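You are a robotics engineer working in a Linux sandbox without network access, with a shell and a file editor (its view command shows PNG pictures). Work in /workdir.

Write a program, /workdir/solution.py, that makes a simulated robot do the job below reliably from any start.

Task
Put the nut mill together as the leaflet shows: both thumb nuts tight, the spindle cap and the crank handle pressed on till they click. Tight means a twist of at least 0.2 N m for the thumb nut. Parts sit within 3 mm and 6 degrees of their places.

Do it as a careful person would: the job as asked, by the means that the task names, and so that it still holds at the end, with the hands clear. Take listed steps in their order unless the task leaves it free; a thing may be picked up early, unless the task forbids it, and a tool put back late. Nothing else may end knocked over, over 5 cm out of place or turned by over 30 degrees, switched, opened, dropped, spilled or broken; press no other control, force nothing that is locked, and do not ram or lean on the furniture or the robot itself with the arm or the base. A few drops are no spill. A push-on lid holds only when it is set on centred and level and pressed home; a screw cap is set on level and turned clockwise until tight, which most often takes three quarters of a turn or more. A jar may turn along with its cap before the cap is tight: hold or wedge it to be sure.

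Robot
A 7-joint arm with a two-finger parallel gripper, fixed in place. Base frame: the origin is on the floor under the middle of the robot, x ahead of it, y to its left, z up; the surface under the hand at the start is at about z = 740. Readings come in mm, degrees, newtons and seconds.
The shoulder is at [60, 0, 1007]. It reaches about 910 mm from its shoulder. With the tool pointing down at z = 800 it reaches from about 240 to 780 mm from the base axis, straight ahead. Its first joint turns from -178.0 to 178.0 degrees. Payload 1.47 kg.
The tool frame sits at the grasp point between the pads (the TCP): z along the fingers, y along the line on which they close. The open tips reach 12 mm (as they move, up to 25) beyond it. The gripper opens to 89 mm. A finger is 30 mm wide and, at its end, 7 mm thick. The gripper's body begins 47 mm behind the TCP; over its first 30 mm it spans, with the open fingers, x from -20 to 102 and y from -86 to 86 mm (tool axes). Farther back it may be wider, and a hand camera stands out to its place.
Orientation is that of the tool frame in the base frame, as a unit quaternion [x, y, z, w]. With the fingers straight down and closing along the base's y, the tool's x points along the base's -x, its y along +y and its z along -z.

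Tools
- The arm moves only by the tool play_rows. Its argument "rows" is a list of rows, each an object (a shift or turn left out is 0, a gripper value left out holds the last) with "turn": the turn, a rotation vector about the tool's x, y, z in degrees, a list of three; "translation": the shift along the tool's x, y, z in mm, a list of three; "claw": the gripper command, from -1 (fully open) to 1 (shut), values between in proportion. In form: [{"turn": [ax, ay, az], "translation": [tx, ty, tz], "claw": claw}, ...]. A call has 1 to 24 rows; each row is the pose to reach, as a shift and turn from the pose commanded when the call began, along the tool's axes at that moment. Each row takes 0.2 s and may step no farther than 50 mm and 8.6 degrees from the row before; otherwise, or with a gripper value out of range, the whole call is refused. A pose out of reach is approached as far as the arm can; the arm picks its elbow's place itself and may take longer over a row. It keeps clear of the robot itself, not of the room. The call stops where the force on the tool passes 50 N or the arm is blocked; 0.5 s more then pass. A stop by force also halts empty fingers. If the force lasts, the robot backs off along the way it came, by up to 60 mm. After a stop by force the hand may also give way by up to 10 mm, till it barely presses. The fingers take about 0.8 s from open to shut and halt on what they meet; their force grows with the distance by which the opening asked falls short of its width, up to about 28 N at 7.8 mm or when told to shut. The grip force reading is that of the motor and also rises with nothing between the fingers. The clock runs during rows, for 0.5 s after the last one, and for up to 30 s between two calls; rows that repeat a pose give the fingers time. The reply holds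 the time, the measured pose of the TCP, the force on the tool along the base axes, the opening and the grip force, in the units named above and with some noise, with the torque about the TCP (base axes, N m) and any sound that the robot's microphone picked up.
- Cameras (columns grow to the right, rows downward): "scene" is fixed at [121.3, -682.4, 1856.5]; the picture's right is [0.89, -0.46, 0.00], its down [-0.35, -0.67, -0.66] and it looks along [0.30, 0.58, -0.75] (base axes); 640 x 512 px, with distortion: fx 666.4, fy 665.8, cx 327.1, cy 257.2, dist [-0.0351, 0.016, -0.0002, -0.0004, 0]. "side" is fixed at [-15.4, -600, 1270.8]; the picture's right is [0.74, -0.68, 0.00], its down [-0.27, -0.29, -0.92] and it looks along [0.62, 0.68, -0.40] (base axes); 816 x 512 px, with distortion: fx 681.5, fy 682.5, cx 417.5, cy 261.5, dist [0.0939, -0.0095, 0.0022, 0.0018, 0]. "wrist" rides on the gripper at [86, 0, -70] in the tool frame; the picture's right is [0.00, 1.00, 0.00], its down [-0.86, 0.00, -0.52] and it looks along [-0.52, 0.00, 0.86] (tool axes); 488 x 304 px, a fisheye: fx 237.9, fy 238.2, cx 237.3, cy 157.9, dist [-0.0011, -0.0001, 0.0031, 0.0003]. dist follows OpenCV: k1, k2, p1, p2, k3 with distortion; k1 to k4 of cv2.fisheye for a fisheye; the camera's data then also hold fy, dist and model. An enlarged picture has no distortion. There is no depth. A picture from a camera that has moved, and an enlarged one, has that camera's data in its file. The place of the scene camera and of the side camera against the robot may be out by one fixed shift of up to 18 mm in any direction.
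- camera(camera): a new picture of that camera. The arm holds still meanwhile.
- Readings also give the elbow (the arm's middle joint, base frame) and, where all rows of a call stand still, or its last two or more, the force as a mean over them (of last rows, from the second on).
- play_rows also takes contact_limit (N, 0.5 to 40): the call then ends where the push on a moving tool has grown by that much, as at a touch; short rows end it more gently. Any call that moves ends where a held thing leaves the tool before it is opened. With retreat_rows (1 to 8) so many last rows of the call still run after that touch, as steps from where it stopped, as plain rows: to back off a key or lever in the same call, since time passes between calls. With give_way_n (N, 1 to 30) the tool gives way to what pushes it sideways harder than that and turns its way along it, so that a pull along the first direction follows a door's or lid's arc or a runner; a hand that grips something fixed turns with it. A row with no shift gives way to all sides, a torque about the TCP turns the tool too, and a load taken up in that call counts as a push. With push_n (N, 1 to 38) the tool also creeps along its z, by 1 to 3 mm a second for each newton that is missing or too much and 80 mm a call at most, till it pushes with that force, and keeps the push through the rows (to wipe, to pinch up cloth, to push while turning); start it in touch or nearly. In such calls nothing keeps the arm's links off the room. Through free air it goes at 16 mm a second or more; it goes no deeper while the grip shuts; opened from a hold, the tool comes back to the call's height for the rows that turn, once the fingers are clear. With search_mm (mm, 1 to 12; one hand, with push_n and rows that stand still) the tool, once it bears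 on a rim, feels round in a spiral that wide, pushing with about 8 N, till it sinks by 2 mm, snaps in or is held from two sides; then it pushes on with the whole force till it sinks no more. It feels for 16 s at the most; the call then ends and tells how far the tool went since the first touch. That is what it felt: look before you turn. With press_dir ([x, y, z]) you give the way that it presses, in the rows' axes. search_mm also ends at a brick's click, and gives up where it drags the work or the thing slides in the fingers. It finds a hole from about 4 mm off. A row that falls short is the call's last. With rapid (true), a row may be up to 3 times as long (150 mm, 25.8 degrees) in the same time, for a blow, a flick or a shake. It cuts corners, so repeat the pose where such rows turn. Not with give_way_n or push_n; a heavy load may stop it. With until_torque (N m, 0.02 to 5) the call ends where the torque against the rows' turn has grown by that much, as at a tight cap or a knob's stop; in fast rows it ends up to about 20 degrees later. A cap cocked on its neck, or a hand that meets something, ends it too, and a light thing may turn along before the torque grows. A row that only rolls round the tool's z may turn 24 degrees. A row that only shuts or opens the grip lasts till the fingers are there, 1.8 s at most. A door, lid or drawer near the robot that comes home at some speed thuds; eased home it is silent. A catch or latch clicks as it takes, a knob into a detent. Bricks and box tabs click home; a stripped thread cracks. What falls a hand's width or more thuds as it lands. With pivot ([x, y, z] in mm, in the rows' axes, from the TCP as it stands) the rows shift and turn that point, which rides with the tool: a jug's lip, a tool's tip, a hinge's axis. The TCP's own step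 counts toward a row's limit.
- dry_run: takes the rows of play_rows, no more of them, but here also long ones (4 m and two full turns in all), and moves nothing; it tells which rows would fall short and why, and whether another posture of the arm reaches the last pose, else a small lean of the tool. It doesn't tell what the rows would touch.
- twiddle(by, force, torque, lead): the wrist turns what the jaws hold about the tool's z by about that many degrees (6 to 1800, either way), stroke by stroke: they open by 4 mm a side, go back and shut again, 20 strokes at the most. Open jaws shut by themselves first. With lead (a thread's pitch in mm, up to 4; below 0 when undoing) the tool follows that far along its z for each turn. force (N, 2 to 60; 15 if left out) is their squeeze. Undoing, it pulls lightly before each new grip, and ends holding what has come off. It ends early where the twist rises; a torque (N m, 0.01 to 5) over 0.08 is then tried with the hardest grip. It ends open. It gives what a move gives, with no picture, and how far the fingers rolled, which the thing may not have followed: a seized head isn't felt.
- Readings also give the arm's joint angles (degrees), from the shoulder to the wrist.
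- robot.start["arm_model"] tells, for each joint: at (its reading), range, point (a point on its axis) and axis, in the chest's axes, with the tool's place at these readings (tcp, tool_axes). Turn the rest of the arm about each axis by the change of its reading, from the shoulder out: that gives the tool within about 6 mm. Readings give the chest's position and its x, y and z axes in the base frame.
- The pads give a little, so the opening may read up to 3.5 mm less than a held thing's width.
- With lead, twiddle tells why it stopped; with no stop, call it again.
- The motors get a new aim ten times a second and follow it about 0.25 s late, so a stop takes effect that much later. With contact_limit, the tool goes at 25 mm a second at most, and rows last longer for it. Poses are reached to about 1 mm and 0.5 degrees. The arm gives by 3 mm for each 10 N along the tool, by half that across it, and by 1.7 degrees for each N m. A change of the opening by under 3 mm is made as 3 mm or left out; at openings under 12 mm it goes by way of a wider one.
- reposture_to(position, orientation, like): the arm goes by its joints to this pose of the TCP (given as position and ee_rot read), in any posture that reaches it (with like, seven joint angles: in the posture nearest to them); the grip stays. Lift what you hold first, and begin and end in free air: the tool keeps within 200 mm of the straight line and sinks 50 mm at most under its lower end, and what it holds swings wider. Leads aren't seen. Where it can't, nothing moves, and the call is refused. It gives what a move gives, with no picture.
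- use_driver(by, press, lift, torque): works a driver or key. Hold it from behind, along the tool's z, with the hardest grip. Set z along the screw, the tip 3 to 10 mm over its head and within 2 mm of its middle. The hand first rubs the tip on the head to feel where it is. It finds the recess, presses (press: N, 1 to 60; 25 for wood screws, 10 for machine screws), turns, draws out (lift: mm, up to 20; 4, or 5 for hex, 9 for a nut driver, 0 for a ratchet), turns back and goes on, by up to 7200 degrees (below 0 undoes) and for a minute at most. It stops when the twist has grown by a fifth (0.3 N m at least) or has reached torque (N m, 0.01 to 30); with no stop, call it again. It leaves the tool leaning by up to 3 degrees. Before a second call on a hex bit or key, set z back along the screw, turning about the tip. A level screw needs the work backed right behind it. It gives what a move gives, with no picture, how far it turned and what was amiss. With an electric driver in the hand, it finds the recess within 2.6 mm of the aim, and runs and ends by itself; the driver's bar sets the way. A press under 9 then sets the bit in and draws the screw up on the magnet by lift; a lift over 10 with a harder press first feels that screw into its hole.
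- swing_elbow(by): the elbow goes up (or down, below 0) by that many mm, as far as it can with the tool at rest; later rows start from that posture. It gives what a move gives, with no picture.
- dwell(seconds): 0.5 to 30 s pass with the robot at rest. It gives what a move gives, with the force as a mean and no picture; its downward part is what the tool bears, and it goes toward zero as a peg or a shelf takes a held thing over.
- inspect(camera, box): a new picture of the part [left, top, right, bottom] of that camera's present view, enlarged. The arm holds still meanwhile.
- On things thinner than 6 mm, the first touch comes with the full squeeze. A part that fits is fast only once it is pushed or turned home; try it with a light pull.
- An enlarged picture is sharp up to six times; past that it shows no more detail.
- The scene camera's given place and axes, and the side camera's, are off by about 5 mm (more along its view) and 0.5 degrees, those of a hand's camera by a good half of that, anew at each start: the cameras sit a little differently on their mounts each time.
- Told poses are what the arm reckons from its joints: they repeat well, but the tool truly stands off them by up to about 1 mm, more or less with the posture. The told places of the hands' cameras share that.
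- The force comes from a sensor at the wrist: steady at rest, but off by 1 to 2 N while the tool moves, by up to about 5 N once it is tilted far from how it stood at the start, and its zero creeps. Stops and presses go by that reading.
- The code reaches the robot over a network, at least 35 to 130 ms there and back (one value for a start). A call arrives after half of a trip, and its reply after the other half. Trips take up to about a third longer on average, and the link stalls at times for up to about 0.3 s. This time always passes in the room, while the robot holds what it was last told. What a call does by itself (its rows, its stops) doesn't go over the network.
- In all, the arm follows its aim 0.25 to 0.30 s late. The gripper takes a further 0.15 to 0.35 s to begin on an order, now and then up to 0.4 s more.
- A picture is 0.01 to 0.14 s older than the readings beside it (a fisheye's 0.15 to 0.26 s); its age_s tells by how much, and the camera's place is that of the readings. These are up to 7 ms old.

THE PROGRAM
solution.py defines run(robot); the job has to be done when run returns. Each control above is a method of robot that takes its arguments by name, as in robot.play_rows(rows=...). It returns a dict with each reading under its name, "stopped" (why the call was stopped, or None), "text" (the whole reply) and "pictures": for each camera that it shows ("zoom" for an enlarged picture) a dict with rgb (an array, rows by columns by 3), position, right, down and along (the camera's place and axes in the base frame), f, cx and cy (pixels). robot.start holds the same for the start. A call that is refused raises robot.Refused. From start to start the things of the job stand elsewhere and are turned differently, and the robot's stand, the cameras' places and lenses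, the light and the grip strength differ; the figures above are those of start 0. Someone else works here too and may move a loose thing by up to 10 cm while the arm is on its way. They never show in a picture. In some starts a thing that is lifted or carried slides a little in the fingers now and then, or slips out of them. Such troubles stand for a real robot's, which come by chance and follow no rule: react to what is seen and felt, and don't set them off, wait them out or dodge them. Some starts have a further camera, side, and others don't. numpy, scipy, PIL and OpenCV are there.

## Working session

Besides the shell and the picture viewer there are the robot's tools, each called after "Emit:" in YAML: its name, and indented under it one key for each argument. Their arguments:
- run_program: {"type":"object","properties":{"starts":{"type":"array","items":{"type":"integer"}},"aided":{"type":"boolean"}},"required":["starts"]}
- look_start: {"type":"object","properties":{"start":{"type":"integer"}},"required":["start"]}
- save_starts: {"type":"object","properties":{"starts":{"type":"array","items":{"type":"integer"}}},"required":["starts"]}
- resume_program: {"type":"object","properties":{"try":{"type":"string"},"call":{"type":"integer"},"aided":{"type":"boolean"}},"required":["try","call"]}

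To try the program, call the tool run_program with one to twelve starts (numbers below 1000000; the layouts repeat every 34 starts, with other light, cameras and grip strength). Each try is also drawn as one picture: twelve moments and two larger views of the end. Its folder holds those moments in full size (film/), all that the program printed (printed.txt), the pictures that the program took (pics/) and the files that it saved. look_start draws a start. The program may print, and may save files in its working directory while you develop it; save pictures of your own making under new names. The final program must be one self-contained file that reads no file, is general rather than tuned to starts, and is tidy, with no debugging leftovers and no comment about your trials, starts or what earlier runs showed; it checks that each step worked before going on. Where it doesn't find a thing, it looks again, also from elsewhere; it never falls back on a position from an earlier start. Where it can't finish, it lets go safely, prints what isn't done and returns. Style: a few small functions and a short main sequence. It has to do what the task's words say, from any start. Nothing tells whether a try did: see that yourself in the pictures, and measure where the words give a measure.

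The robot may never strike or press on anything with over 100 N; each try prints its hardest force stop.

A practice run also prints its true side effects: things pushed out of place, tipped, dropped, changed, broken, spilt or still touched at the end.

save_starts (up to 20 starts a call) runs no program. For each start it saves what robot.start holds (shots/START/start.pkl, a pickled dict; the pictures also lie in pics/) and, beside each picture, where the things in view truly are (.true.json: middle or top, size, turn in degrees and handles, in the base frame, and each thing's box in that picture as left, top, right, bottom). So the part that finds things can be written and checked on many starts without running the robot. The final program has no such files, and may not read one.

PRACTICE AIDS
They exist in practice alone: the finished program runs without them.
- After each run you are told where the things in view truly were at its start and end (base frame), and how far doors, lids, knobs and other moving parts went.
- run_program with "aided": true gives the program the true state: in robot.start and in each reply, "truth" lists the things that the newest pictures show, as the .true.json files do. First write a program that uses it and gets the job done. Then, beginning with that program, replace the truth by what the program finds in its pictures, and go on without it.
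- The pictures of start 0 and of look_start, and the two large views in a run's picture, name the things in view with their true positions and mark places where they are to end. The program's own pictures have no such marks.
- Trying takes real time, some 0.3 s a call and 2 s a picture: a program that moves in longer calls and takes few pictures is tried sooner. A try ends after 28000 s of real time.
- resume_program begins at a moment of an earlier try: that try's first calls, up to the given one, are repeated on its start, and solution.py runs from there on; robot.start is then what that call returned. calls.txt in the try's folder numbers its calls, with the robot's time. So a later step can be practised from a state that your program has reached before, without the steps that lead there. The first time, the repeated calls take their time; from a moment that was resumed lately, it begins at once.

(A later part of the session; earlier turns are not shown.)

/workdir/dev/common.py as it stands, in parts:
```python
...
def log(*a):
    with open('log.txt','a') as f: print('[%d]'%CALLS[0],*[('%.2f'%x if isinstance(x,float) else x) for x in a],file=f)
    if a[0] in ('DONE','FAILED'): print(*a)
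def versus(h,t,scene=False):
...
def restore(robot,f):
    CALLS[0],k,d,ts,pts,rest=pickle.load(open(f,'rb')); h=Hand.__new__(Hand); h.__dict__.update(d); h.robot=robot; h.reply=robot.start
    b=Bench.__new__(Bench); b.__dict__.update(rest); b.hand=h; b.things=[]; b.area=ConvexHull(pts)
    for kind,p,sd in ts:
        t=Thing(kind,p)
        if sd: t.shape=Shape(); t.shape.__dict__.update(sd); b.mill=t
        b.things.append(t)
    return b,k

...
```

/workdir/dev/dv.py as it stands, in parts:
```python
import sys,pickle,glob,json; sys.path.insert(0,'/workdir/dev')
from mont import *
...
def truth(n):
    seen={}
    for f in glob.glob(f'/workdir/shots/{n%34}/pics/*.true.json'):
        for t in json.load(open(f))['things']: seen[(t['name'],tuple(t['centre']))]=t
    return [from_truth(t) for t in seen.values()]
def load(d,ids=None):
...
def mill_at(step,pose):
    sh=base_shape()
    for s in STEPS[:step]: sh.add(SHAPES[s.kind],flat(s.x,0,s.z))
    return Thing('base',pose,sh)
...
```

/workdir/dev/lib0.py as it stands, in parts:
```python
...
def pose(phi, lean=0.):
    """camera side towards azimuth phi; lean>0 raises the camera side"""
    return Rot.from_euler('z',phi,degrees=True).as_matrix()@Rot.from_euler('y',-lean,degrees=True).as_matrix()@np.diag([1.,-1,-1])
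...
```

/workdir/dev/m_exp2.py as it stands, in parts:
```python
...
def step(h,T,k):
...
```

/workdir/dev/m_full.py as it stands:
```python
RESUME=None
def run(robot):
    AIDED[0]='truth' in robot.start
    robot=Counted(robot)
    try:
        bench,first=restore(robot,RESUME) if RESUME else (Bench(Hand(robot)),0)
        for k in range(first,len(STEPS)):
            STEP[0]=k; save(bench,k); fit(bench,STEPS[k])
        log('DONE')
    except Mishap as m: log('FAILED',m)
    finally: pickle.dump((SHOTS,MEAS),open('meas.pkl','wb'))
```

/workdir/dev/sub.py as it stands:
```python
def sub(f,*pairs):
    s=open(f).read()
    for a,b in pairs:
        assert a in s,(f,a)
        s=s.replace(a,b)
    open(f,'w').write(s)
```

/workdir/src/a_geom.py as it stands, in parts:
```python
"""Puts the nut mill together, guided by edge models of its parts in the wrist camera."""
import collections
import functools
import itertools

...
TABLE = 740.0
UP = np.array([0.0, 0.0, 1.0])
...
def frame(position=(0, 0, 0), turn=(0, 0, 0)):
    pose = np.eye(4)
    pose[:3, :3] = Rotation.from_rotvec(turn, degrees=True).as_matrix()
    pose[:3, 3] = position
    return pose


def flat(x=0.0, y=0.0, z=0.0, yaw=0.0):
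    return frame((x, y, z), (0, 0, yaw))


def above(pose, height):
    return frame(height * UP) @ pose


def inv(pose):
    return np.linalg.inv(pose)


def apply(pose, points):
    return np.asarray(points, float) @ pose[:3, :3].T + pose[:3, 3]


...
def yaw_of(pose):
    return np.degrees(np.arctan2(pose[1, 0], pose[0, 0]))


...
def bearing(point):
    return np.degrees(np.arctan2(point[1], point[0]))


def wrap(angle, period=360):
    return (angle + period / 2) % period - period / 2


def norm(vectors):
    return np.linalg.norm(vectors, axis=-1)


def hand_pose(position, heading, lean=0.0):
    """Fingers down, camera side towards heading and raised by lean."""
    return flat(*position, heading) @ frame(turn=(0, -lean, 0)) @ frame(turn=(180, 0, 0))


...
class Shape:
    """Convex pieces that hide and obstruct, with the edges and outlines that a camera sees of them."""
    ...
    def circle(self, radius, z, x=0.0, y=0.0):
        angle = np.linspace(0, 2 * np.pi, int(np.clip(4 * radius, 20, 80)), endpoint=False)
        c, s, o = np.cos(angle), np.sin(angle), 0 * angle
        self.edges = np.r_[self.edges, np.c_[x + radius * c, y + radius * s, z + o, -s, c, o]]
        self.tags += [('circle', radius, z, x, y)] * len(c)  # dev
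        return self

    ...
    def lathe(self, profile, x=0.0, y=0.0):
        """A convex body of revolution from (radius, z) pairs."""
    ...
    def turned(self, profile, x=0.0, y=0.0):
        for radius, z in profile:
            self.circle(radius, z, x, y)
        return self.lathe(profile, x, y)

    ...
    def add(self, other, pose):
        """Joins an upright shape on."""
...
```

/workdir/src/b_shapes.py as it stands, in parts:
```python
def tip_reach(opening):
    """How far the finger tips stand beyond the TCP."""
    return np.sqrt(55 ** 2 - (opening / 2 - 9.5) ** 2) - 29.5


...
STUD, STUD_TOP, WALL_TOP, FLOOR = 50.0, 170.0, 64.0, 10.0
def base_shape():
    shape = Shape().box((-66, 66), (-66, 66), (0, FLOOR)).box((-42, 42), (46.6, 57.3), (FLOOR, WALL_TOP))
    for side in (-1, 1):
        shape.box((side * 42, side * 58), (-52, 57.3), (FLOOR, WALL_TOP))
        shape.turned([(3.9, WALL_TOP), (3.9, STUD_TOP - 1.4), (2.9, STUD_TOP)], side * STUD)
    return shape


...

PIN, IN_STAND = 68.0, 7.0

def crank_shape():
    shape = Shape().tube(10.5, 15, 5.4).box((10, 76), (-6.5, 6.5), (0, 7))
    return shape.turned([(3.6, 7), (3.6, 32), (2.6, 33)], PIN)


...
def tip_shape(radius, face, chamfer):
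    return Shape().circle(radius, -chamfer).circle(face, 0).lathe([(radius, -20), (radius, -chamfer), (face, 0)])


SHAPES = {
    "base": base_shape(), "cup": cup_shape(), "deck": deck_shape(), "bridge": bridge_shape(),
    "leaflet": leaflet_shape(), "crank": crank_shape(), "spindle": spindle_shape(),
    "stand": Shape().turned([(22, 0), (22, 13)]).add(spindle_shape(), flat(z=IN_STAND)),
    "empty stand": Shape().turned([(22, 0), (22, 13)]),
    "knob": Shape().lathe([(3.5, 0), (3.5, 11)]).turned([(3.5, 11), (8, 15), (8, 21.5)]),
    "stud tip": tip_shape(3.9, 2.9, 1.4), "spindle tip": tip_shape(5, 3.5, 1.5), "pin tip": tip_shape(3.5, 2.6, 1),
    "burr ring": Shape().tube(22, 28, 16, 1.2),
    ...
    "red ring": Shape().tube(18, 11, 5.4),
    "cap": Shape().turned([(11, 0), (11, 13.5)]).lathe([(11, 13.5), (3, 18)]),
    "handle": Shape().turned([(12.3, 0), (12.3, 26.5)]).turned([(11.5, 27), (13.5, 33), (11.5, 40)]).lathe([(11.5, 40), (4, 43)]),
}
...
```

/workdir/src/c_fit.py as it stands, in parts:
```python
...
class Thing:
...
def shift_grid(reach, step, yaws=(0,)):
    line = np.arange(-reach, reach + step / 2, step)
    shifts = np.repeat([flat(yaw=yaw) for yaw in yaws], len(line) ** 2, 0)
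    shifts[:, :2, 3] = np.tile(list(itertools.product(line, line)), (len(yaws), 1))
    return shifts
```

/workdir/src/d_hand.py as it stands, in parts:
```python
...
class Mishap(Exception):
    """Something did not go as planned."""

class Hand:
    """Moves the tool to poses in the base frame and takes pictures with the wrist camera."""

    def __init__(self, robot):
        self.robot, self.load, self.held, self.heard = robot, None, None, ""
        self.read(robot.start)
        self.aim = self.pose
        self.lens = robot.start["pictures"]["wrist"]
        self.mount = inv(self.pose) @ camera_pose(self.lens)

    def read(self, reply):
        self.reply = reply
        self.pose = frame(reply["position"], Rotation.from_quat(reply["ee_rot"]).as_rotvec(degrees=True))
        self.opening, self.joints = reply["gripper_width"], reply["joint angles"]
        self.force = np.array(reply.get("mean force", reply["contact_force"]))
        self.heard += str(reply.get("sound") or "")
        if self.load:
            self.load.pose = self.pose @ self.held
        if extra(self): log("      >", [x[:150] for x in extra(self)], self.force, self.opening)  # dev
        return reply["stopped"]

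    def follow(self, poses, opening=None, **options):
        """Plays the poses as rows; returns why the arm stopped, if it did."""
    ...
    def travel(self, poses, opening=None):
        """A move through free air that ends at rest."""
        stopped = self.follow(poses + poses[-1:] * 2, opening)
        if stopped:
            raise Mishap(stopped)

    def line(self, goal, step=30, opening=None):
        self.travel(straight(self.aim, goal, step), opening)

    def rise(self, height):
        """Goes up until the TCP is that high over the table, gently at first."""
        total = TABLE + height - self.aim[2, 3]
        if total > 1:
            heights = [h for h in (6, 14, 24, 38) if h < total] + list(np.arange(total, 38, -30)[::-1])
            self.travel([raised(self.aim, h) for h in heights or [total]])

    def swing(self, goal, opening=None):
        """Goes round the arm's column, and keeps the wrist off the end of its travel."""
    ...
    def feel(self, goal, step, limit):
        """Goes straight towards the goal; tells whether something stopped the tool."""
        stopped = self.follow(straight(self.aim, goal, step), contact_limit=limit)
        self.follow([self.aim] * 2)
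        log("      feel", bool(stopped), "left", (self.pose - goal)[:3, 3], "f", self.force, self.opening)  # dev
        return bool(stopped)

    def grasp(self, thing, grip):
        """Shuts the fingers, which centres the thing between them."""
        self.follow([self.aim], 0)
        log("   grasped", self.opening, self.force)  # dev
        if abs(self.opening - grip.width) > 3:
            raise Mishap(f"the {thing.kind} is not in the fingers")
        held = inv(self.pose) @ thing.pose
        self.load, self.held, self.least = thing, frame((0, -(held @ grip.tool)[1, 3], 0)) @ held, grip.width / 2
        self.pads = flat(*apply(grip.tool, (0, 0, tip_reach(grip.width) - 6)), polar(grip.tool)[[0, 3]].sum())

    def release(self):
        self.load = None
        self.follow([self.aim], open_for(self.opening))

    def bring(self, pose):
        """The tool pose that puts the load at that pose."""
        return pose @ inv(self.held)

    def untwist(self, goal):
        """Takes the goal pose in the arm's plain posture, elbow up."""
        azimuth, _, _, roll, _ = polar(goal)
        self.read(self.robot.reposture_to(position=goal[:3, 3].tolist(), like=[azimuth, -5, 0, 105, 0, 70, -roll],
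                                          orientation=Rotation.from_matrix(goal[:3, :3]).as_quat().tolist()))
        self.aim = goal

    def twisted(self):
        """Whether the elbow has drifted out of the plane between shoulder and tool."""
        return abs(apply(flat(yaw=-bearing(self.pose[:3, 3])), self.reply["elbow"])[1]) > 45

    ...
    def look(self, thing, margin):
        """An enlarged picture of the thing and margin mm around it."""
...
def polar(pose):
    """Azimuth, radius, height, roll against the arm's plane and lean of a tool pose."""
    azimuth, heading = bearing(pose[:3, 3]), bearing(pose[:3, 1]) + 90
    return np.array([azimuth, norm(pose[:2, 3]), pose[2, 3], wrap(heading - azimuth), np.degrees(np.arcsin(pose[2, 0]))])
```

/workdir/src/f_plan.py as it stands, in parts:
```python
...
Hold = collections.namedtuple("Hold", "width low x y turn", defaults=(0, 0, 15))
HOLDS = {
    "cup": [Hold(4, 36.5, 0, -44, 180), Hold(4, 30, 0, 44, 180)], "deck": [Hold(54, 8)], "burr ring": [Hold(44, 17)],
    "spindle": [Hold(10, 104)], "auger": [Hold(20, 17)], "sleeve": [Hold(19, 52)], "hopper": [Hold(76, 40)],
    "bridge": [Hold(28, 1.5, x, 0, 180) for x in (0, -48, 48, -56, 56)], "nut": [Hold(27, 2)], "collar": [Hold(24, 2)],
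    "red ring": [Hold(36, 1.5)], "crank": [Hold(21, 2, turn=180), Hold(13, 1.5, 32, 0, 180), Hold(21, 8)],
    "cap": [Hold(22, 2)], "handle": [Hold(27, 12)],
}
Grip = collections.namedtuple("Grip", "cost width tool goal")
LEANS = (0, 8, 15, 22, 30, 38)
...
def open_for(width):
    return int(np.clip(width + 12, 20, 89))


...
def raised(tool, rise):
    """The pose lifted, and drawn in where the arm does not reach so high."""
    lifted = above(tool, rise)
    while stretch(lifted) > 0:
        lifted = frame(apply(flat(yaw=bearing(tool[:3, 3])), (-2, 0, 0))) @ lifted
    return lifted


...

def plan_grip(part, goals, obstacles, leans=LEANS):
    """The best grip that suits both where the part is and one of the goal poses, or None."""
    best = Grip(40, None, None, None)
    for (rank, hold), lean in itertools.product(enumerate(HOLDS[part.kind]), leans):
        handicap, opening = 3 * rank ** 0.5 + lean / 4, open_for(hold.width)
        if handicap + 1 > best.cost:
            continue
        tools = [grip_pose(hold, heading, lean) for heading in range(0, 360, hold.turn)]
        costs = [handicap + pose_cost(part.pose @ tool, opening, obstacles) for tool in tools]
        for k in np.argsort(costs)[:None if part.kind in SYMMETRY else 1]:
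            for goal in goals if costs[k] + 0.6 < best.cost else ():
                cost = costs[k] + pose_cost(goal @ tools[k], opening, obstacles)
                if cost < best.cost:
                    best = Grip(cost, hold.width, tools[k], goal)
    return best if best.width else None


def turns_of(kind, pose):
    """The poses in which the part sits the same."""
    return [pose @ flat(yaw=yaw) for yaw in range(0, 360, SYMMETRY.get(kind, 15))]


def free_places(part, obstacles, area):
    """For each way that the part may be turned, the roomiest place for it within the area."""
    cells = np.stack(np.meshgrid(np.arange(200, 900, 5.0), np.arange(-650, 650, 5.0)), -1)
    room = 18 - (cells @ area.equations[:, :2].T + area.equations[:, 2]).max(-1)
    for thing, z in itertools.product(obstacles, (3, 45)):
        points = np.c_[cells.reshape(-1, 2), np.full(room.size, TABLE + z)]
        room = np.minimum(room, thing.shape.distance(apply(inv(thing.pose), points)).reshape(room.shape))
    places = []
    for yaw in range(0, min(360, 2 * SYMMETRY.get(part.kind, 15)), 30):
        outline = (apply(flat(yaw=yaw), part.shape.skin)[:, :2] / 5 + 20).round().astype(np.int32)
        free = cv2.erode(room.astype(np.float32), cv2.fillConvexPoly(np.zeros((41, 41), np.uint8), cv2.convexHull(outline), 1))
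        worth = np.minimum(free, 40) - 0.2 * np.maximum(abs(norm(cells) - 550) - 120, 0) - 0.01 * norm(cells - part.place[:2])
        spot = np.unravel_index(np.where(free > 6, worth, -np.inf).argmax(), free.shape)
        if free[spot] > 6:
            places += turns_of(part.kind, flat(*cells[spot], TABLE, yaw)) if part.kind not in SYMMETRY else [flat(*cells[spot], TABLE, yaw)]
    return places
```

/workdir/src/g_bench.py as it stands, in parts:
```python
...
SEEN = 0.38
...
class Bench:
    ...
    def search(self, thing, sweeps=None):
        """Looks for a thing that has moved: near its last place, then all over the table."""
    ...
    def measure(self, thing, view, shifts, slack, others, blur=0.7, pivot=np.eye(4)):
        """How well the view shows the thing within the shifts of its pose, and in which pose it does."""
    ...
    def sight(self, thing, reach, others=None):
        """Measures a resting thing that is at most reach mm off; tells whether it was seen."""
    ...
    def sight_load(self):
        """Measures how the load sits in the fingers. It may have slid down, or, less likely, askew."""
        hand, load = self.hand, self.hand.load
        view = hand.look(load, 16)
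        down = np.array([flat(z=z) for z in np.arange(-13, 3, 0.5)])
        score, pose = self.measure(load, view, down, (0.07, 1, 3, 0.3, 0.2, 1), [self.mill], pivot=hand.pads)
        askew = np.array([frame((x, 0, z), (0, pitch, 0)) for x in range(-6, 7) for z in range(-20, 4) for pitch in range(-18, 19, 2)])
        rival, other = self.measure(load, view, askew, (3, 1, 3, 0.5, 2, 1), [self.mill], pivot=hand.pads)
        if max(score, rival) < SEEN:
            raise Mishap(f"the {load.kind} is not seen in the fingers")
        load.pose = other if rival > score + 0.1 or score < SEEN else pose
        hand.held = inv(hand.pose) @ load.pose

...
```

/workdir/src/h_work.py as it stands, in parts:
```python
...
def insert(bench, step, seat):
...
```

```bash
cd /workdir; grep -h -B3 -A6 "slipped" runs/015_start6/log.txt | cut -c1-250; sed -n '225,240p' runs/015_start6/calls.txt | cut -c1-200; grep -h ">" runs/015_start9/log.txt | cut -c1-330 | head -12; cat dev/lint.sh
```

```text
[231]    see sleeve 0.69 0.91 d [ 0.11 -0.46 -0.  ] turn [-0. -0. -0.] err [0.5 1.1 0. ] t0
[232]    grasped 18.00 [0.6  0.23 0.78]
[233]       > ['heard: thud', 'stopped in row 10: the held thing left the tool; the commanded pose is now the measured one'] [0.3 0.3 0.7] 0.00
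[234] MISHAP the part has slipped out of the fingers False hand at [ 32.03 106.9  284.4 ] TRUE [ 32.4 105.7   0. ] tilt 0 yaw 25.0
[248] find sleeve [0.81 0.25 0.07] [695. -34. 740.] 0
[248] plan sleeve 2.67 [ -2.8  695.83 817.5    2.8    0.  ] [  5.75 603.07 889.5   47.65   0.  ]
[250]    see sleeve 0.79 0.91 d [-0.52  0.48 -0.  ] turn [ 0.  0. -0.] err [0.5 0.5 0. ] t0
[252]    see sleeve 0.77 0.92 d [ 0.62 -0.22  0.  ] turn [0. 0. 0.] err [1.1 0.7 0. ] t0
[255]       feel False left [ 0.1   0.16 -0.  ] f [0.6  0.09 0.79] 30.80
[256]    see sleeve 0.70 0.94 d [-0.05  0.06 -0.  ] turn [ 0.  0. -0.] err [1.  0.7 0. ] t0
--
[342]    see bridge 0.82 0.94 d [ 0.34  0.18 -0.  ] turn [-0.    0.    0.02] err [ 0.3 -0.2 -0. ] t0
[343]    grasped 28.10 [-0.02  0.47  0.58]
[344]       > ['stopped in row 5: the held thing left the tool; the commanded pose is now the measured one'] [0.  0.5 0.6] 0.00
[345] MISHAP the part has slipped out of the fingers False hand at [-104.93  153.6    85.8 ] TRUE [-107.6  154.     0. ] tilt 0 yaw 28.0
[359] find bridge [0.78 0.26 0.25] [759.07  99.63 740.  ] 111
[359] plan bridge 4.63 [  7.48 765.58 766.82 -76.48   0.  ] [  1.12 594.2  912.82  82.3   -0.  ]
[361]    see bridge 0.81 0.90 d [1.37 0.93 0.  ] turn [-0.    0.    0.38] err [-0.3  0.  -0. ] t0
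[363]    see bridge 0.83 0.91 d [ 0.06 -1.16  0.  ] turn [-0.  -0.  -0.2] err [0.8 0.4 0. ] t0
[366]       feel False left [ 0.2  -0.08  0.18] f [0.01 0.24 0.97] 40.00
[367]    see bridge 0.83 0.96 d [0.15 0.75 0.  ] turn [0.   0.   0.17] err [ 0.2 -0.   0. ] t0
225 345.1 s inspect
226 347.5 s play_rows
227 347.6 s inspect
228 349.0 s play_rows
229 351.4 s play_rows
230 352.4 s play_rows
231 352.4 s inspect
232 353.9 s play_rows
233 356.7 s play_rows
234 356.7 s camera
235 358.1 s play_rows
236 359.7 s play_rows
237 362.1 s play_rows
238 362.1 s inspect
239 362.2 s inspect
240 364.0 s play_rows
[363]       > ['fingers rolled: 1130.0', 'strokes: 7'] [-0.26 -0.31 -0.04] 41.00
[364]       > ['fingers rolled: 900.0', 'strokes: 6'] [-0.01 -0.26 -0.06] 41.00
[365]       > ['fingers rolled: 152.0', 'strokes: 3', 'stopped: the twist at the wrist rose to the torque asked for'] [ 0.   -0.42 -0.32] 41.00
[395]       > ['fingers rolled: 1140.0', 'strokes: 7'] [-0.26 -0.04 -0.01] 40.70
[396]       > ['fingers rolled: 900.0', 'strokes: 6'] [ 0.32 -0.04 -0.33] 40.00
[397]       > ['fingers rolled: 158.0', 'strokes: 3', 'stopped: the twist at the wrist rose to the torque asked for'] [ 0.46 -0.01 -0.08] 39.20
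[519]       > ['heard: snap'] [-4.2 -1.5 15.7] 22.00
[551]       > ['heard: thud'] [ 0.38 -0.12 -0.18] 38.50
python3 - <<'F'
import ast,builtins
t=ast.parse(open('/workdir/solution.py').read())
d=set(dir(builtins))
for n in ast.walk(t):
    if isinstance(n,(ast.FunctionDef,ast.ClassDef)): d.add(n.name)
    elif isinstance(n,ast.arg): d.add(n.arg)
    elif isinstance(n,ast.Name) and isinstance(n.ctx,ast.Store): d.add(n.id)
    elif isinstance(n,ast.alias): d.add((n.asname or n.name).split('.')[0])
    elif isinstance(n,ast.ExceptHandler) and n.name: d.add(n.name)
print('undefined:',{n.id for n in ast.walk(t) if isinstance(n,ast.Name) and n.id not in d})
F
```

```bash
cd /workdir; cp -r src dev/src_015; cat > /tmp/e.py <<'E'
import sys; sys.path.insert(0,'/workdir/dev')
from sub import sub
sub('src/b_shapes.py',
 ('PIN, IN_STAND = 68.0, 7.0','PIN, IN_STAND = 64.0, 7.0'),
 ('shape.turned([(3.6, 7), (3.6, 32), (2.6, 33)], PIN)','shape.turned([(3.9, 7), (3.9, 32), (2.9, 33)], PIN)'),
 ('"pin tip": tip_shape(3.5, 2.6, 1)','"pin tip": tip_shape(3.9, 2.9, 1.1)'),
 ('Shape().turned([(11, 0), (11, 13.5)]).lathe','Shape().circle(11, 8.7).turned([(11, 0), (11, 13.5)]).lathe'),
 ('"handle": Shape().turned([(12.3, 0), (12.3, 26.5)]).turned([(11.5, 27), (13.5, 33), (11.5, 40)]).lathe([(11.5, 40), (4, 43)]),',
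  '"handle": Shape().turned([(12.3, 0.5), (12.3, 26.1)]).circle(13.8, 32.5).circle(11.9, 39.7)\n                     .lathe([(12, 27), (13.8, 32.5), (11.9, 39.7)]).lathe([(11.9, 39.7), (4, 43)]),'))
sub('src/d_hand.py',
 ('self.heard += str(reply.get("sound") or "")','self.clicked |= "snap" in reply["text"]'),
 ('self.robot, self.load, self.held, self.heard = robot, None, None, ""','self.robot, self.load, self.held, self.clicked = robot, None, None, False'),
 ('''    def bring(self, pose):''','''    def twiddle(self, **how):
        """Turns the load, which stays where it is; returns why the turning stopped, if it did."""
        self.load = None
        stopped = self.read(self.robot.twiddle(**how))
        self.aim = self.pose
        return stopped

    def bring(self, pose):'''),
 ('''        self.pads = flat(''','''        self.clicked = False
        self.pads = flat('''))
sub('src/f_plan.py',
 ('"bridge": [Hold(28, 1.5, x, 0, 180) for x in (0, -48, 48, -56, 56)], "nut"','"bridge": [Hold(28, 1.5, 0, 0, 180)], "nut"'),
 ('Grip = collections','DRAG_HOLDS = {"bridge": [Hold(28, 1.5, x, 0, 180) for x in (-48, 48, -56, 56)]}\nGrip = collections'),
 ('def plan_grip(part, goals, obstacles, leans=LEANS):','def plan_grip(part, goals, obstacles, leans=LEANS, holds=HOLDS):'),
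 ('enumerate(HOLDS[part.kind])','enumerate(holds.get(part.kind, ()))'))
open('src/f_plan.py','a').write('''def plan_move(part, seats, obstacles, area):
    """A grip that takes the part to a free place from which it can go to its seat."""
    places = free_places(part, obstacles, area)
    return plan_grip(part, [p for p in places if plan_grip(Thing(part.kind, p), seats, obstacles, (0,))], obstacles)


def plan_drag(part, seats, obstacles, area):
    """A grip, too weak to lift the part, that slides it a short way to where it can be held well."""
    for distance, heading in itertools.product((30, 45, 60, 80, 100), range(0, 360, 30)):
        shift = apply(flat(yaw=heading), (distance, 0, 0))
        moved, skin = Thing(part.kind, frame(shift) @ part.pose), apply(part.pose, part.shape.skin)
        passing = [Thing(t.kind, frame(-k * shift) @ t.pose, t.shape) for t in obstacles for k in np.linspace(0, 1, 6)]
        if (outside(area, (skin + shift)[:, :2]).max() < 18
                and min(t.shape.distance(apply(inv(t.pose), skin)).min() for t in passing) > 4
                and plan_grip(moved, seats, obstacles, LEANS[:2])):
            grip = plan_grip(part, [part.pose], passing, holds=DRAG_HOLDS)
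            if grip:
                return grip._replace(goal=moved.pose)
    return None


''')
sub('src/f_plan.py',
 ('def free_places(','''def outside(area, points):
    return (points @ area.equations[:, :2].T + area.equations[:, 2]).max(-1)


def free_places('''),
 ('room = 18 - (cells @ area.equations[:, :2].T + area.equations[:, 2]).max(-1)','room = 18 - outside(area, cells)'))
E
python3 /tmp/e.py; cat dev/t_plan.py; cat > dev/t_x.py <<'E'
from dv import *
import time
for n in range(17):
    T=truth(n); base=[t for t in T if t.kind=='base'][0]
    area=ConvexHull(np.concatenate([apply(t.pose,t.shape.skin)[:,:2] for t in T]))
    mill=mill_at(8,base.pose)
    part=[t for t in T if t.kind=='bridge'][0]
    others=[mill]+[t for t in T if t.kind in ('nut','collar','red ring','crank','cap')]
    seats=turns_of('bridge',mill.pose@flat(0,0,146)); t0=time.time()
    g=plan_grip(part,seats,others); how='direct'
    if not g: g=plan_move(part,seats,others,area); how='move'
    if not g: g=plan_drag(part,seats,others,area); how='drag'
    print(n,how,(inv(base.pose)@part.pose)[:2,3],round(wrap(yaw_of(inv(base.pose)@part.pose),180)),g and (round(g.cost,1),polar(part.pose@g.tool),g.tool[:3,3],(g.goal-part.pose)[:2,3] if how!='direct' else ''),round(time.time()-t0,1))
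E
python3 dev/t_x.py
```

```text
exec(open('dev/dv.py').read())
import os,time
def layout(n):
    if os.path.exists(f'dev/layout{n}.pkl'): T=[Thing(k,p) for k,p in pickle.load(open(f'dev/layout{n}.pkl','rb'))]
    else:
        T=truth(n); sp=[t for t in T if t.kind=='spindle'][0]; T.append(Thing('leaflet',flat(max(t.place[0] for t in T if abs(t.place[1]-sp.place[1]+60)<210)+45,sp.place[1]-60,740,-90)))
    area=ConvexHull(np.concatenate([apply(t.pose, t.shape.skin)[:, :2] for t in T if t.kind!='leaflet']))
    for t in T:
        if t.kind=='stand': t.kind='spindle'; t.shape=SHAPES['spindle']; t.pose=above(t.pose,7)
    b=[t for t in T if t.kind=='base'][0]; b.shape=base_shape()
    return T,b,area
if __name__=='__main__':
  for n in map(int,sys.argv[1:]) if sys.argv[1:] else range(17):
    T,b,area=layout(n); out=[]; t0=time.time()
    for s in STEPS:
        kind=s.kind; at=(s.x,0,s.z)
        ts=[t for t in T if t.kind==kind]
        if not ts: continue
        t=ts[0]; T.remove(t); seats=turns_of(kind,above(b.pose@frame(at),s.short)); L=[(0,)] if kind=='nut' else []
        g=plan_grip(t,seats,T,*L)
        if g is None:
            P=free_places(t,T,area); Q=[p for p in P if plan_grip(Thing(kind,p),seats,T,(0,))]; g=plan_grip(t,Q,T)
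            out.append('%s REGRIP %d/%d'%(kind,len(Q),len(P))+(' %.0f L%.0f %s'%(g.cost,polar(g.tool)[4],g.goal[:2,3]) if g else ' NONE'))
        elif g.cost>12 or polar(g.tool)[4]>16: out.append('%s %.0f L%.0f'%(kind,g.cost,polar(g.tool)[4]))
        b.shape.add(t.shape,frame(at))
    print(n,'%.0fs'%(time.time()-t0),'; '.join(out))
0 direct [ 46.25 157.83] 6 (np.float64(3.7), array([  6.78, 677.74, 766.82,  88.22,   0.  ]), array([-0.  , -0.  , 26.82]), '') 0.1
1 direct [-134.57 -272.57] -14 (np.float64(3.8), array([  1.47, 738.24, 766.82, -88.47,   0.  ]), array([-0.  , -0.  , 26.82]), '') 0.0
2 drag [103.55  14.62] -83 (np.float64(19.7), array([  4.84, 708.15, 770.68,  90.16,  38.  ]), array([64.49, -0.  , 30.68]), array([30.,  0.])) 5.2
3 direct [ 149. -158.] -3 (np.float64(3.8), array([ -5.98, 374.04, 766.82, -87.02,   0.  ]), array([ 0.  ,  0.  , 26.82]), '') 0.0
4 direct [-13. 121.] -3 (np.float64(11.2), array([  6.4 , 655.08, 766.82,  80.6 ,   0.  ]), array([-0.  , -0.  , 26.82]), '') 0.2
5 direct [ 81.12 108.43] 5 (np.float64(6.3), array([ -6.6 , 644.26, 766.82, -79.4 ,   0.  ]), array([ 0.  ,  0.  , 26.82]), '') 0.1
6 direct [-107.45  153.05] 26 (np.float64(4.1), array([  7.37, 764.31, 766.82, -78.37,   0.  ]), array([ 0.  ,  0.  , 26.82]), '') 0.0
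7 direct [-25.62 121.08] -5 (np.float64(10.5), array([  10.23,  704.2 ,  768.66, -101.23,    8.  ]), array([-0.08,  0.  , 28.66]), '') 0.2
8 direct [109.99 191.44] 38 (np.float64(3.5), array([-22.25, 647.17, 766.82, -80.75,   0.  ]), array([ 0.  ,  0.  , 26.82]), '') 0.0
9 direct [ 56.57 147.04] 5 (np.float64(4.0), array([  7.78, 731.73, 766.82,  88.22,   0.  ]), array([-0.  , -0.  , 26.82]), '') 0.1
10 direct [  44.47 -134.22] -22 (np.float64(4.3), array([ 13.41, 400.94, 766.82,  50.59,   0.  ]), array([ 0.  ,  0.  , 26.82]), '') 0.1
11 direct [ -46.42 -134.1 ] 24 (np.float64(4.4), array([  7.51, 704.04, 766.82, -83.51,   0.  ]), array([ 0.  ,  0.  , 26.82]), '') 0.1
12 direct [123.12 -96.78] 81 (np.float64(3.6), array([  5.78, 714.64, 766.82, -86.78,   0.  ]), array([ 0.  ,  0.  , 26.82]), '') 0.0
13 direct [102.05 126.19] 5 (np.float64(3.8), array([  3.77, 654.41, 766.82, -84.77,   0.  ]), array([-0.  , -0.  , 26.82]), '') 0.1
14 direct [-153.98   -4.46] -46 (np.float64(3.4), array([  3.28, 751.23, 766.82, -60.28,   0.  ]), array([ 0.  ,  0.  , 26.82]), '') 0.0
15 drag [100.14   7.25] 89 (np.float64(26.2), array([  10.44,  721.96,  770.92, -100.44,   30.  ]), array([-60.86,   0.  ,  30.92]), array([30.,  0.])) 5.1
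16 drag [ -1.13 107.04] -1 (np.float64(15.7), array([  5.  , 636.42, 770.68, -95.  ,  38.  ]), array([-56.49,   0.  ,  30.68]), array([25.98, 15.  ])) 4.4
```

```bash
cd /workdir; cat > src/h_work.py <<'E'
# ---------------------------------------------------------------- handling parts

SPINDLE_TOP, CRUISE = 200.0, 285.0
DROOP = frame((0, 0, 0.6), (0, 3.6, 0))


def at_height(tool, height):
    return raised(tool, TABLE + height - tool[2, 3])


def carry_height(bench):
    hand = bench.hand
    lowest = apply(hand.load.pose, hand.load.shape.skin)[:, 2].min()
    return bench.mill.shape.top + 40 + hand.pose[2, 3] - lowest


def take(bench, part, grip):
    """Comes down on the part, measuring it on the way, and grips it."""
    hand = bench.hand
    hand.swing(at_height(part.pose @ grip.tool, CRUISE), open_for(grip.width))
    clear = part.shape.top - apply(grip.tool, (0, 0, tip_reach(grip.width)))[2]
    require(bench.sight(part, 8), f"the {part.kind} is not at its place")
    hand.line(raised(part.pose @ grip.tool, clear + 25))
    require(bench.sight(part, 4), f"the {part.kind} has moved")
    hand.line(raised(part.pose @ grip.tool, clear + 10))
    require(not hand.feel(part.pose @ grip.tool, 4, 6), f"something is in the way of the {part.kind}")
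    require(bench.sight(part, 3), f"the {part.kind} has moved")
    hand.grasp(part, grip)


def carry_over(bench, pose):
    bench.hand.rise(carry_height(bench))
    bench.hand.swing(at_height(bench.hand.bring(pose), carry_height(bench)))
    return bench.sight_load()


def set_down(bench, place):
    hand = bench.hand
    carry_over(bench, place)
    hand.line(raised(hand.bring(place), 30))
    bench.sight_load()
    if not hand.feel(hand.bring(above(place, 6)), 4, 5):
        hand.feel(hand.bring(above(place, -1.5)), 1, 4)


def make_room(bench, part, seats):
    """Moves a part that no grip can take straight to its seat."""
    hand, others = bench.hand, bench.others(part)
    if grip := plan_move(part, seats, others, bench.area):
        log("regrip", part.kind, float(grip.cost), polar(part.pose @ grip.tool), polar(grip.goal @ grip.tool))  # dev
        take(bench, part, grip)
        set_down(bench, grip.goal)
    elif grip := plan_drag(part, seats, others, bench.area):
        log("drag", part.kind, float(grip.cost), polar(part.pose @ grip.tool), polar(grip.goal @ grip.tool))  # dev
        take(bench, part, grip)
        hand.feel(above(hand.bring(grip.goal), 1), 3, 6)
    require(grip, f"the {part.kind} cannot be gripped where it is")
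    hand.release()
    hand.rise(CRUISE)


def height_over(seat, thing):
    return apply(inv(seat), thing.place)[2]


def line_up(bench, step, seat):
    """Holds the part over its seat and measures both; returns the pose that the part is to take."""
    hand, mill = bench.hand, bench.mill
    hand.line(hand.bring(mill.pose @ seat @ flat(z=step.entry + (36 if step.guide else 22))))
    require(bench.sight(mill, 3), "the mill has moved")
    goal = mill.pose @ seat
    tip = step.guide and Thing(step.guide, goal @ flat(z=step.entry))
    if tip and bench.sight(tip, 4, [hand.load]):
        goal[:3, 3] = apply(tip.pose, (0, 0, -step.entry))
    require(bench.sight_load(), f"the {step.kind} is not seen in the fingers")
    return goal


def lower(hand, step, goal):
    """Lowers the part until it is stopped or at its seat; tells whether it has gone in."""
    end = step.short or -1.5
    hand.line(hand.bring(goal @ flat(z=step.entry + 12)))
    for height, pace, limit in ((step.entry - 6, 1.2, 4), (end + 7, 4, 8), (end, 1, 6)):
        height = max(height, end)
        if height < height_over(goal, hand.load) - 1 and hand.feel(hand.bring(goal @ flat(z=height)), pace, limit):
            break
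    log("   lowered to", float(height_over(goal, hand.load)))  # dev
    return height_over(goal, hand.load) < step.short + step.play


def insert(bench, step, seat):
    """Carries the part to the mill and into its seat. Where it meets a rim, aims again a little aside."""
    hand, mill = bench.hand, bench.mill
    require(carry_over(bench, mill.pose @ seat), f"the {step.kind} is not seen in the fingers")
    if not bench.sight(mill, 8):
        bench.search(mill)
        carry_over(bench, mill.pose @ seat)
    for aside in ((0, 0, 0), (0, 0, 0), (0.9, 0, 0), (-0.9, 0, 0), (0, 0.9, 0), (0, -0.9, 0)):
        goal = frame(hand.aim[:3, :3] @ aside) @ line_up(bench, step, seat)
        if lower(hand, step, goal):
            return
        hand.feel(frame((step.entry + 10 - height_over(goal, hand.load)) * goal[:3, 2]) @ hand.aim, 4, 20)
    raise Mishap(f"the {step.kind} does not go in")


def slide_back(bench):
    bench.hand.line(above(bench.hand.aim, 2))
    bench.hand.feel(frame(5 * bench.mill.pose[:3, 1]) @ bench.hand.aim, 1, 3)


def tighten(bench):
    for _ in range(5):
        if stopped := bench.hand.twiddle(by=1800, force=15, torque=0.3, lead=1.25):
            break
    require("twist" in str(stopped), "the nut does not get tight")


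def press(bench):
    hand = bench.hand
    free = hand.force
    for _ in range(12):
        if not hand.clicked and norm(hand.force - free) < 30:
            hand.feel(frame(-3 * hand.load.pose[:3, 2]) @ hand.aim, 1, 20)
    log("   pressed", (inv(bench.mill.pose) @ hand.load.pose)[:3, 3], hand.clicked, hand.force)  # dev
    hand.line(hand.pose)
    require(hand.clicked, f"the {hand.load.kind} does not click")


def press_and_align(bench):
    """Presses the handle on, and by it turns the crank into line with the bridge."""
    hand, mill = bench.hand, bench.mill
    press(bench)
    off = bearing(apply(inv(mill.pose), hand.load.place))
    log("   crank off", float(off))  # dev
    if abs(off) > 2:
        turns = np.linspace(0, -off, int(abs(off) / 3) + 2)
        hand.travel([mill.pose @ flat(yaw=turn) @ inv(mill.pose) @ hand.aim for turn in turns])


# ---------------------------------------------------------------- the job

# A step: the part's seat on the base; how high over it the part meets the mill; the tip that it goes over; how high
# the hand has to let go; how much higher the part may stop and still be in; and what is done with it then.
Step = collections.namedtuple("Step", "kind seat entry guide short play finish", defaults=(None, 0, 2.5, None))
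STEPS = [
    Step("cup", flat(z=12), 54, finish=slide_back),
    Step("deck", flat(z=66), 104),
    Step("burr ring", flat(z=72), 15),
    Step("spindle", flat(z=68), 32),
    Step("auger", flat(z=102), 98, "spindle tip", short=11),
    Step("sleeve", flat(-STUD, 0, 72), 98, "stud tip"),
    Step("sleeve", flat(STUD, 0, 72), 98, "stud tip"),
    Step("hopper", flat(z=87), 113, short=11),
    Step("bridge", flat(z=146), 54),
    Step("nut", flat(-STUD, 0, 154), 16, "stud tip", play=12, finish=tighten),
    Step("nut", flat(STUD, 0, 154), 16, "stud tip", play=12, finish=tighten),
    Step("collar", flat(z=154), 46, "spindle tip"),
    Step("red ring", flat(z=166), 34, "spindle tip"),
    Step("crank", flat(z=177), 23, "spindle tip"),
    Step("cap", flat(z=194), 6, "spindle tip", play=4, finish=press),
    Step("handle", flat(z=177) @ DROOP @ flat(PIN, 0, 7), 26, "pin tip", play=12, finish=press_and_align),
]


def resting(step):
    """Where the part lies once it is let go: the crank hangs a little on the spindle."""
    return step.seat @ DROOP if step.kind == "crank" else step.seat


def mount(bench, step, part):
    """Takes the part from where it is to its seat, fastens it and lets go."""
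    hand, mill = bench.hand, bench.mill
    seat = flat(y=-5) @ step.seat if step.kind == "cup" else step.seat
    if step.kind == "handle":
        seat = flat(yaw=bench.crank_turn(flat(z=177) @ DROOP)) @ seat
    for _ in range(3):
        bench.relax_arm()
        seats = turns_of(step.kind, mill.pose @ seat @ flat(z=step.short))
        if grip := plan_grip(part, seats, bench.others(part), (0,) if step.kind == "nut" else LEANS):
            break
        make_room(bench, part, seats)
    require(grip, f"the {step.kind} cannot be gripped where it is")
    log("plan", step.kind, float(grip.cost), polar(part.pose @ grip.tool), polar(grip.goal @ grip.tool))  # dev
    seat = inv(mill.pose) @ grip.goal @ flat(z=-step.short)
    take(bench, part, grip)
    if norm(part.place - apply(mill.pose, seat[:3, 3])) > step.play:
        insert(bench, step, seat)
    if step.finish:
        step.finish(bench)
    hand.release()
    hand.line(above(hand.aim, 25), 8)


def back_off(bench):
    """Puts down what the hand holds and takes the hand out of the way."""
    hand = bench.hand
    with contextlib.suppress(Mishap):
        if hand.load and norm(hand.load.place - hand.taken_from[:3, 3]) > 5:
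            set_down(bench, hand.taken_from)
    hand.release()
    hand.rise(CRUISE)


def fit(bench, step):
    """Fits one part and sees that it sits. After a mishap, finds the part again and starts over."""
    part = bench.next_part(step.kind)
    for _ in range(8):
        try:
            mount(bench, step, part)
            fastened = True
        except Mishap as mishap:
            log("MISHAP", mishap, bool(bench.hand.load), "hand at", (inv(bench.mill.pose) @ bench.hand.pose)[:3, 3], versus(bench.hand, part, True))  # dev
            print(f"{mishap}; looking again")
            back_off(bench)
            fastened = not step.finish
        height = bench.locate(part, resting(step), step.entry + 6)
        if fastened and height < 2.5:
            bench.hand.rise(CRUISE)
            return bench.join(part, step.seat)
    raise Mishap(f"the {step.kind} could not be fitted")


E
cat > /tmp/e.py <<'E'
import sys; sys.path.insert(0,'/workdir/dev')
from sub import sub
sub('src/a_geom.py',('import collections\n','import collections\nimport contextlib\n'))
sub('src/d_hand.py',
 ('''class Hand:''','''def require(fact, otherwise):
    if not fact:
        raise Mishap(otherwise)


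class Hand:'''),
 ('self.clicked = False\n','self.clicked, self.taken_from = False, thing.pose\n'),
 ('''        stopped = self.follow(poses + poses[-1:] * 2, opening)
        if stopped:
            raise Mishap(stopped)''','''        stopped = self.follow(poses + poses[-1:] * 2, opening)
        require(not stopped, stopped)'''),
 ('''        if abs(self.opening - grip.width) > 3:
            raise Mishap(f"the {thing.kind} is not in the fingers")''','''        require(abs(self.opening - grip.width) < 3, f"the {thing.kind} is not in the fingers")'''))
s=open('src/g_bench.py').read()
i=s.index('        if max(score, rival) < SEEN:')
s=s[:i]+'''        if max(score, rival) > SEEN:
            load.pose = other if rival > score + 0.1 or score < SEEN else pose
            hand.held = inv(hand.pose) @ load.pose
        return max(score, rival) > SEEN

    def sight_on_mill(self, part, seat, span):
        """Looks for the part on its seat and up to span mm above; returns its height there, or None."""
        trial = Thing(part.kind, self.mill.pose @ seat)
        view, slack = self.hand.look(trial, 10 + span / 2), (0.1, 0.1, 1, 0.1, 0.1, 2)
        near = shift_grid(2 if part.kind == "cup" else 0.5, 0.5, range(-5, 6) if part.kind == "crank" else [0])
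        seated = self.measure(trial, view, near, slack, [self.mill])
        high = self.measure(trial, view, np.array([flat(z=z) for z in np.arange(4, span, 0.5)]), slack, [self.mill])
        score, pose = high if high[0] > seated[0] + 0.05 else seated
        log("SEAT", part.kind, float(seated[0]), float(high[0]), (inv(trial.pose) @ pose)[:3, 3], round(yaw_of(inv(trial.pose) @ pose), 1), versus(self.hand, trial, True))  # dev
        if score < SEEN:
            return None
        part.pose = pose
        return pose[2, 3] - trial.place[2]

    def hover(self, seat, roll):
        place = apply(self.mill.pose, (*seat[:2, 3], self.mill.shape.top + 70))
        self.hand.rise(place[2] - TABLE)
        self.hand.swing(raised(hand_pose(place, bearing(place) + roll), 0), 89)

    def locate(self, part, seat, span):
        """Finds the part on the mill, from up to three sides, or else on the table; returns its height over the seat."""
        if norm(self.hand.pose[:2, 3] - self.mill.place[:2]) < 120 and self.over_mill(part):
            for roll in (None, -100, 100):
                if roll:
                    self.hover(seat, roll)
                height = self.sight_on_mill(part, seat, span if roll else 20)
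                if height is not None:
                    return height
        self.search(part)
        return np.inf

    def over_mill(self, part):
        return self.mill.shape.distance(apply(inv(self.mill.pose), [(*part.place[:2], TABLE + 5)]))[0] < 20

    def crank_turn(self, seat):
        """By how many degrees the crank has turned out of its place."""
        crank, turns = Thing("crank", self.mill.pose @ seat), np.array([flat(yaw=yaw) for yaw in range(-180, 180)])
        for roll in (0, 100, -100):
            self.hover(flat(), roll)
            score, pose = self.measure(crank, self.hand.look(self.mill, 20), turns, (0.5, 0.5, 0.3, 0.1, 0.1, 5), [], pivot=inv(DROOP))
            log("CRANK", float(score), yaw_of(inv(crank.pose) @ pose), versus(self.hand, crank, True))  # dev
            if score > 0.3:
                return yaw_of(inv(crank.pose) @ pose)
        raise Mishap("the crank is not seen")

    def relax_arm(self):
        if self.hand.twisted():
            log("UNTWIST", self.hand.joints)  # dev
            self.hand.swing(hand_pose(self.mill.place + 360 * UP, bearing(self.mill.place)))
            self.hand.untwist(self.hand.aim)

    def next_part(self, kind):
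        for stand in [t for t in self.things if t.kind == "stand" and kind == "spindle"]:
            self.things.append(Thing("spindle", above(stand.pose, IN_STAND)))
            stand.kind, stand.shape = "empty stand", SHAPES["empty stand"]
        return next(t for t in self.things if t.kind == kind)

    def join(self, part, seat):
        self.things.remove(part)
        self.mill.shape.add(part.shape, seat)


'''
s=s.replace('if norm(self.hand.pose[:2, 3] - self.mill.place[:2]) < 120 and self.over_mill(part):','if self.over_mill(part):')
open('src/g_bench.py','w').write(s)
E
python3 /tmp/e.py; sed -i "s#^RESUME=.*#RESUME='/workdir/runs/015_start6/state15.pkl'#" dev/m_full.py; dev/build.sh dev/common.py dev/m_full.py; bash dev/lint.sh; grep "=== step 1[345]" runs/015_start[169]/log.txt
```

```text
undefined: set()
runs/015_start1/log.txt:[457] === step 13 t 1087.80
runs/015_start1/log.txt:[487] === step 14 t 1135.10
runs/015_start1/log.txt:[517] === step 15 t 1179.00
runs/015_start6/log.txt:[508] === step 13 t 1050.50
runs/015_start6/log.txt:[537] === step 14 t 1091.10
runs/015_start6/log.txt:[567] === step 15 t 1133.00
runs/015_start9/log.txt:[460] === step 13 t 1005.40
runs/015_start9/log.txt:[498] === step 14 t 1058.30
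runs/015_start9/log.txt:[526] === step 15 t 1099.70
```

```bash
cd /workdir; cat > /tmp/e.py <<'E'
import sys; sys.path.insert(0,'/workdir/dev')
from sub import sub
sub('dev/common.py',("        if sd: t.shape=Shape(); t.shape.__dict__.update(sd); b.mill=t\n","        if sd:\n            t.shape=base_shape(); b.mill=t; h.clicked=False\n            for s in STEPS[:k]: t.shape.add(SHAPES[s.kind],s.seat)\n"))
sub('dev/dv.py',("sh.add(SHAPES[s.kind],flat(s.x,0,s.z))","sh.add(SHAPES[s.kind],s.seat)"))
E
python3 /tmp/e.py; sed -i "s#^RESUME=.*#RESUME='/workdir/runs/015_start9/state14.pkl'#" dev/m_full.py; dev/build.sh dev/common.py dev/m_full.py; bash dev/lint.sh
```

```text
undefined: set()
```

Emit:
resume_program:
  try: "015_start9"
  call: 498
  aided: true

```text
start 9: the program ran to its end; ended at 1161 s after 76 calls; force stops 0; side effects: none; picture: runs/016_start9/film.png
truly, at the start (base frame, mm): nut mill base middle [577.0, 153.0, 825.0], turned -89.0 degrees; meal cup middle [575.0, 365.0, 764.0], turned -85.0 degrees; mill deck middle [723.0, 357.0, 750.0], turned -93.0 degrees; burr ring middle [541.0, 270.0, 754.0], turned -109.0 degrees; burr spindle middle [764.0, 222.0, 813.0], turned -94.0 degrees; feed auger middle [458.0, 57.0, 756.0], turned -109.0 degrees; copper hopper middle [578.0, -32.0, 766.0], turned 116.0 degrees; spacer sleeve middle [778.0, 121.0, 777.0], turned -74.0 degrees; spacer sleeve middle [690.0, -50.0, 777.0], turned -57.0 degrees; mill bridge middle [725.0, 99.0, 744.0], turned -84.0 degrees; blue thrust collar middle [665.0, 45.0, 746.0], turned 60.0 degrees; red setting ring middle [673.0, -130.0, 745.0], turned -37.0 degrees; mill crank middle [439.0, 129.0, 756.0], turned -31.0 degrees; thumb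 nut middle [477.0, 297.0, 747.0], turned -60.0 degrees; thumb nut middle [695.0, 207.0, 747.0], turned 37.0 degrees; spindle cap middle [385.0, 60.0, 749.0], turned -19.0 degrees
truly, at the end (base frame, mm): nut mill base middle [577.0, 153.0, 825.0], turned -89.0 degrees; meal cup middle [565.0, 152.0, 776.0], turned -89.0 degrees; mill deck middle [577.0, 152.0, 816.0], turned -88.0 degrees; burr ring middle [577.0, 152.0, 826.0], turned -137.0 degrees; burr spindle middle [577.0, 153.0, 874.0], turned -118.0 degrees; feed auger middle [577.0, 152.0, 857.0], turned -99.0 degrees; copper hopper middle [576.0, 152.0, 853.0], turned 164.0 degrees; spacer sleeve middle [578.0, 103.0, 849.0], turned -43.0 degrees; spacer sleeve middle [576.0, 203.0, 849.0], turned 4.0 degrees; mill bridge middle [577.0, 152.0, 890.0], turned -89.0 degrees; blue thrust collar middle [577.0, 152.0, 900.0], turned -178.0 degrees; red setting ring middle [577.0, 152.0, 912.0], turned 39.0 degrees; mill crank middle [578.0, 119.0, 932.0], turned -89.0 degrees; thumb nut middle [576.0, 203.0, 901.0], turned -27.0 degrees; thumb nut middle [578.0, 103.0, 901.0], turned 87.0 degrees; spindle cap middle [578.0, 152.0, 943.0], turned -28.0 degrees
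DONE
```

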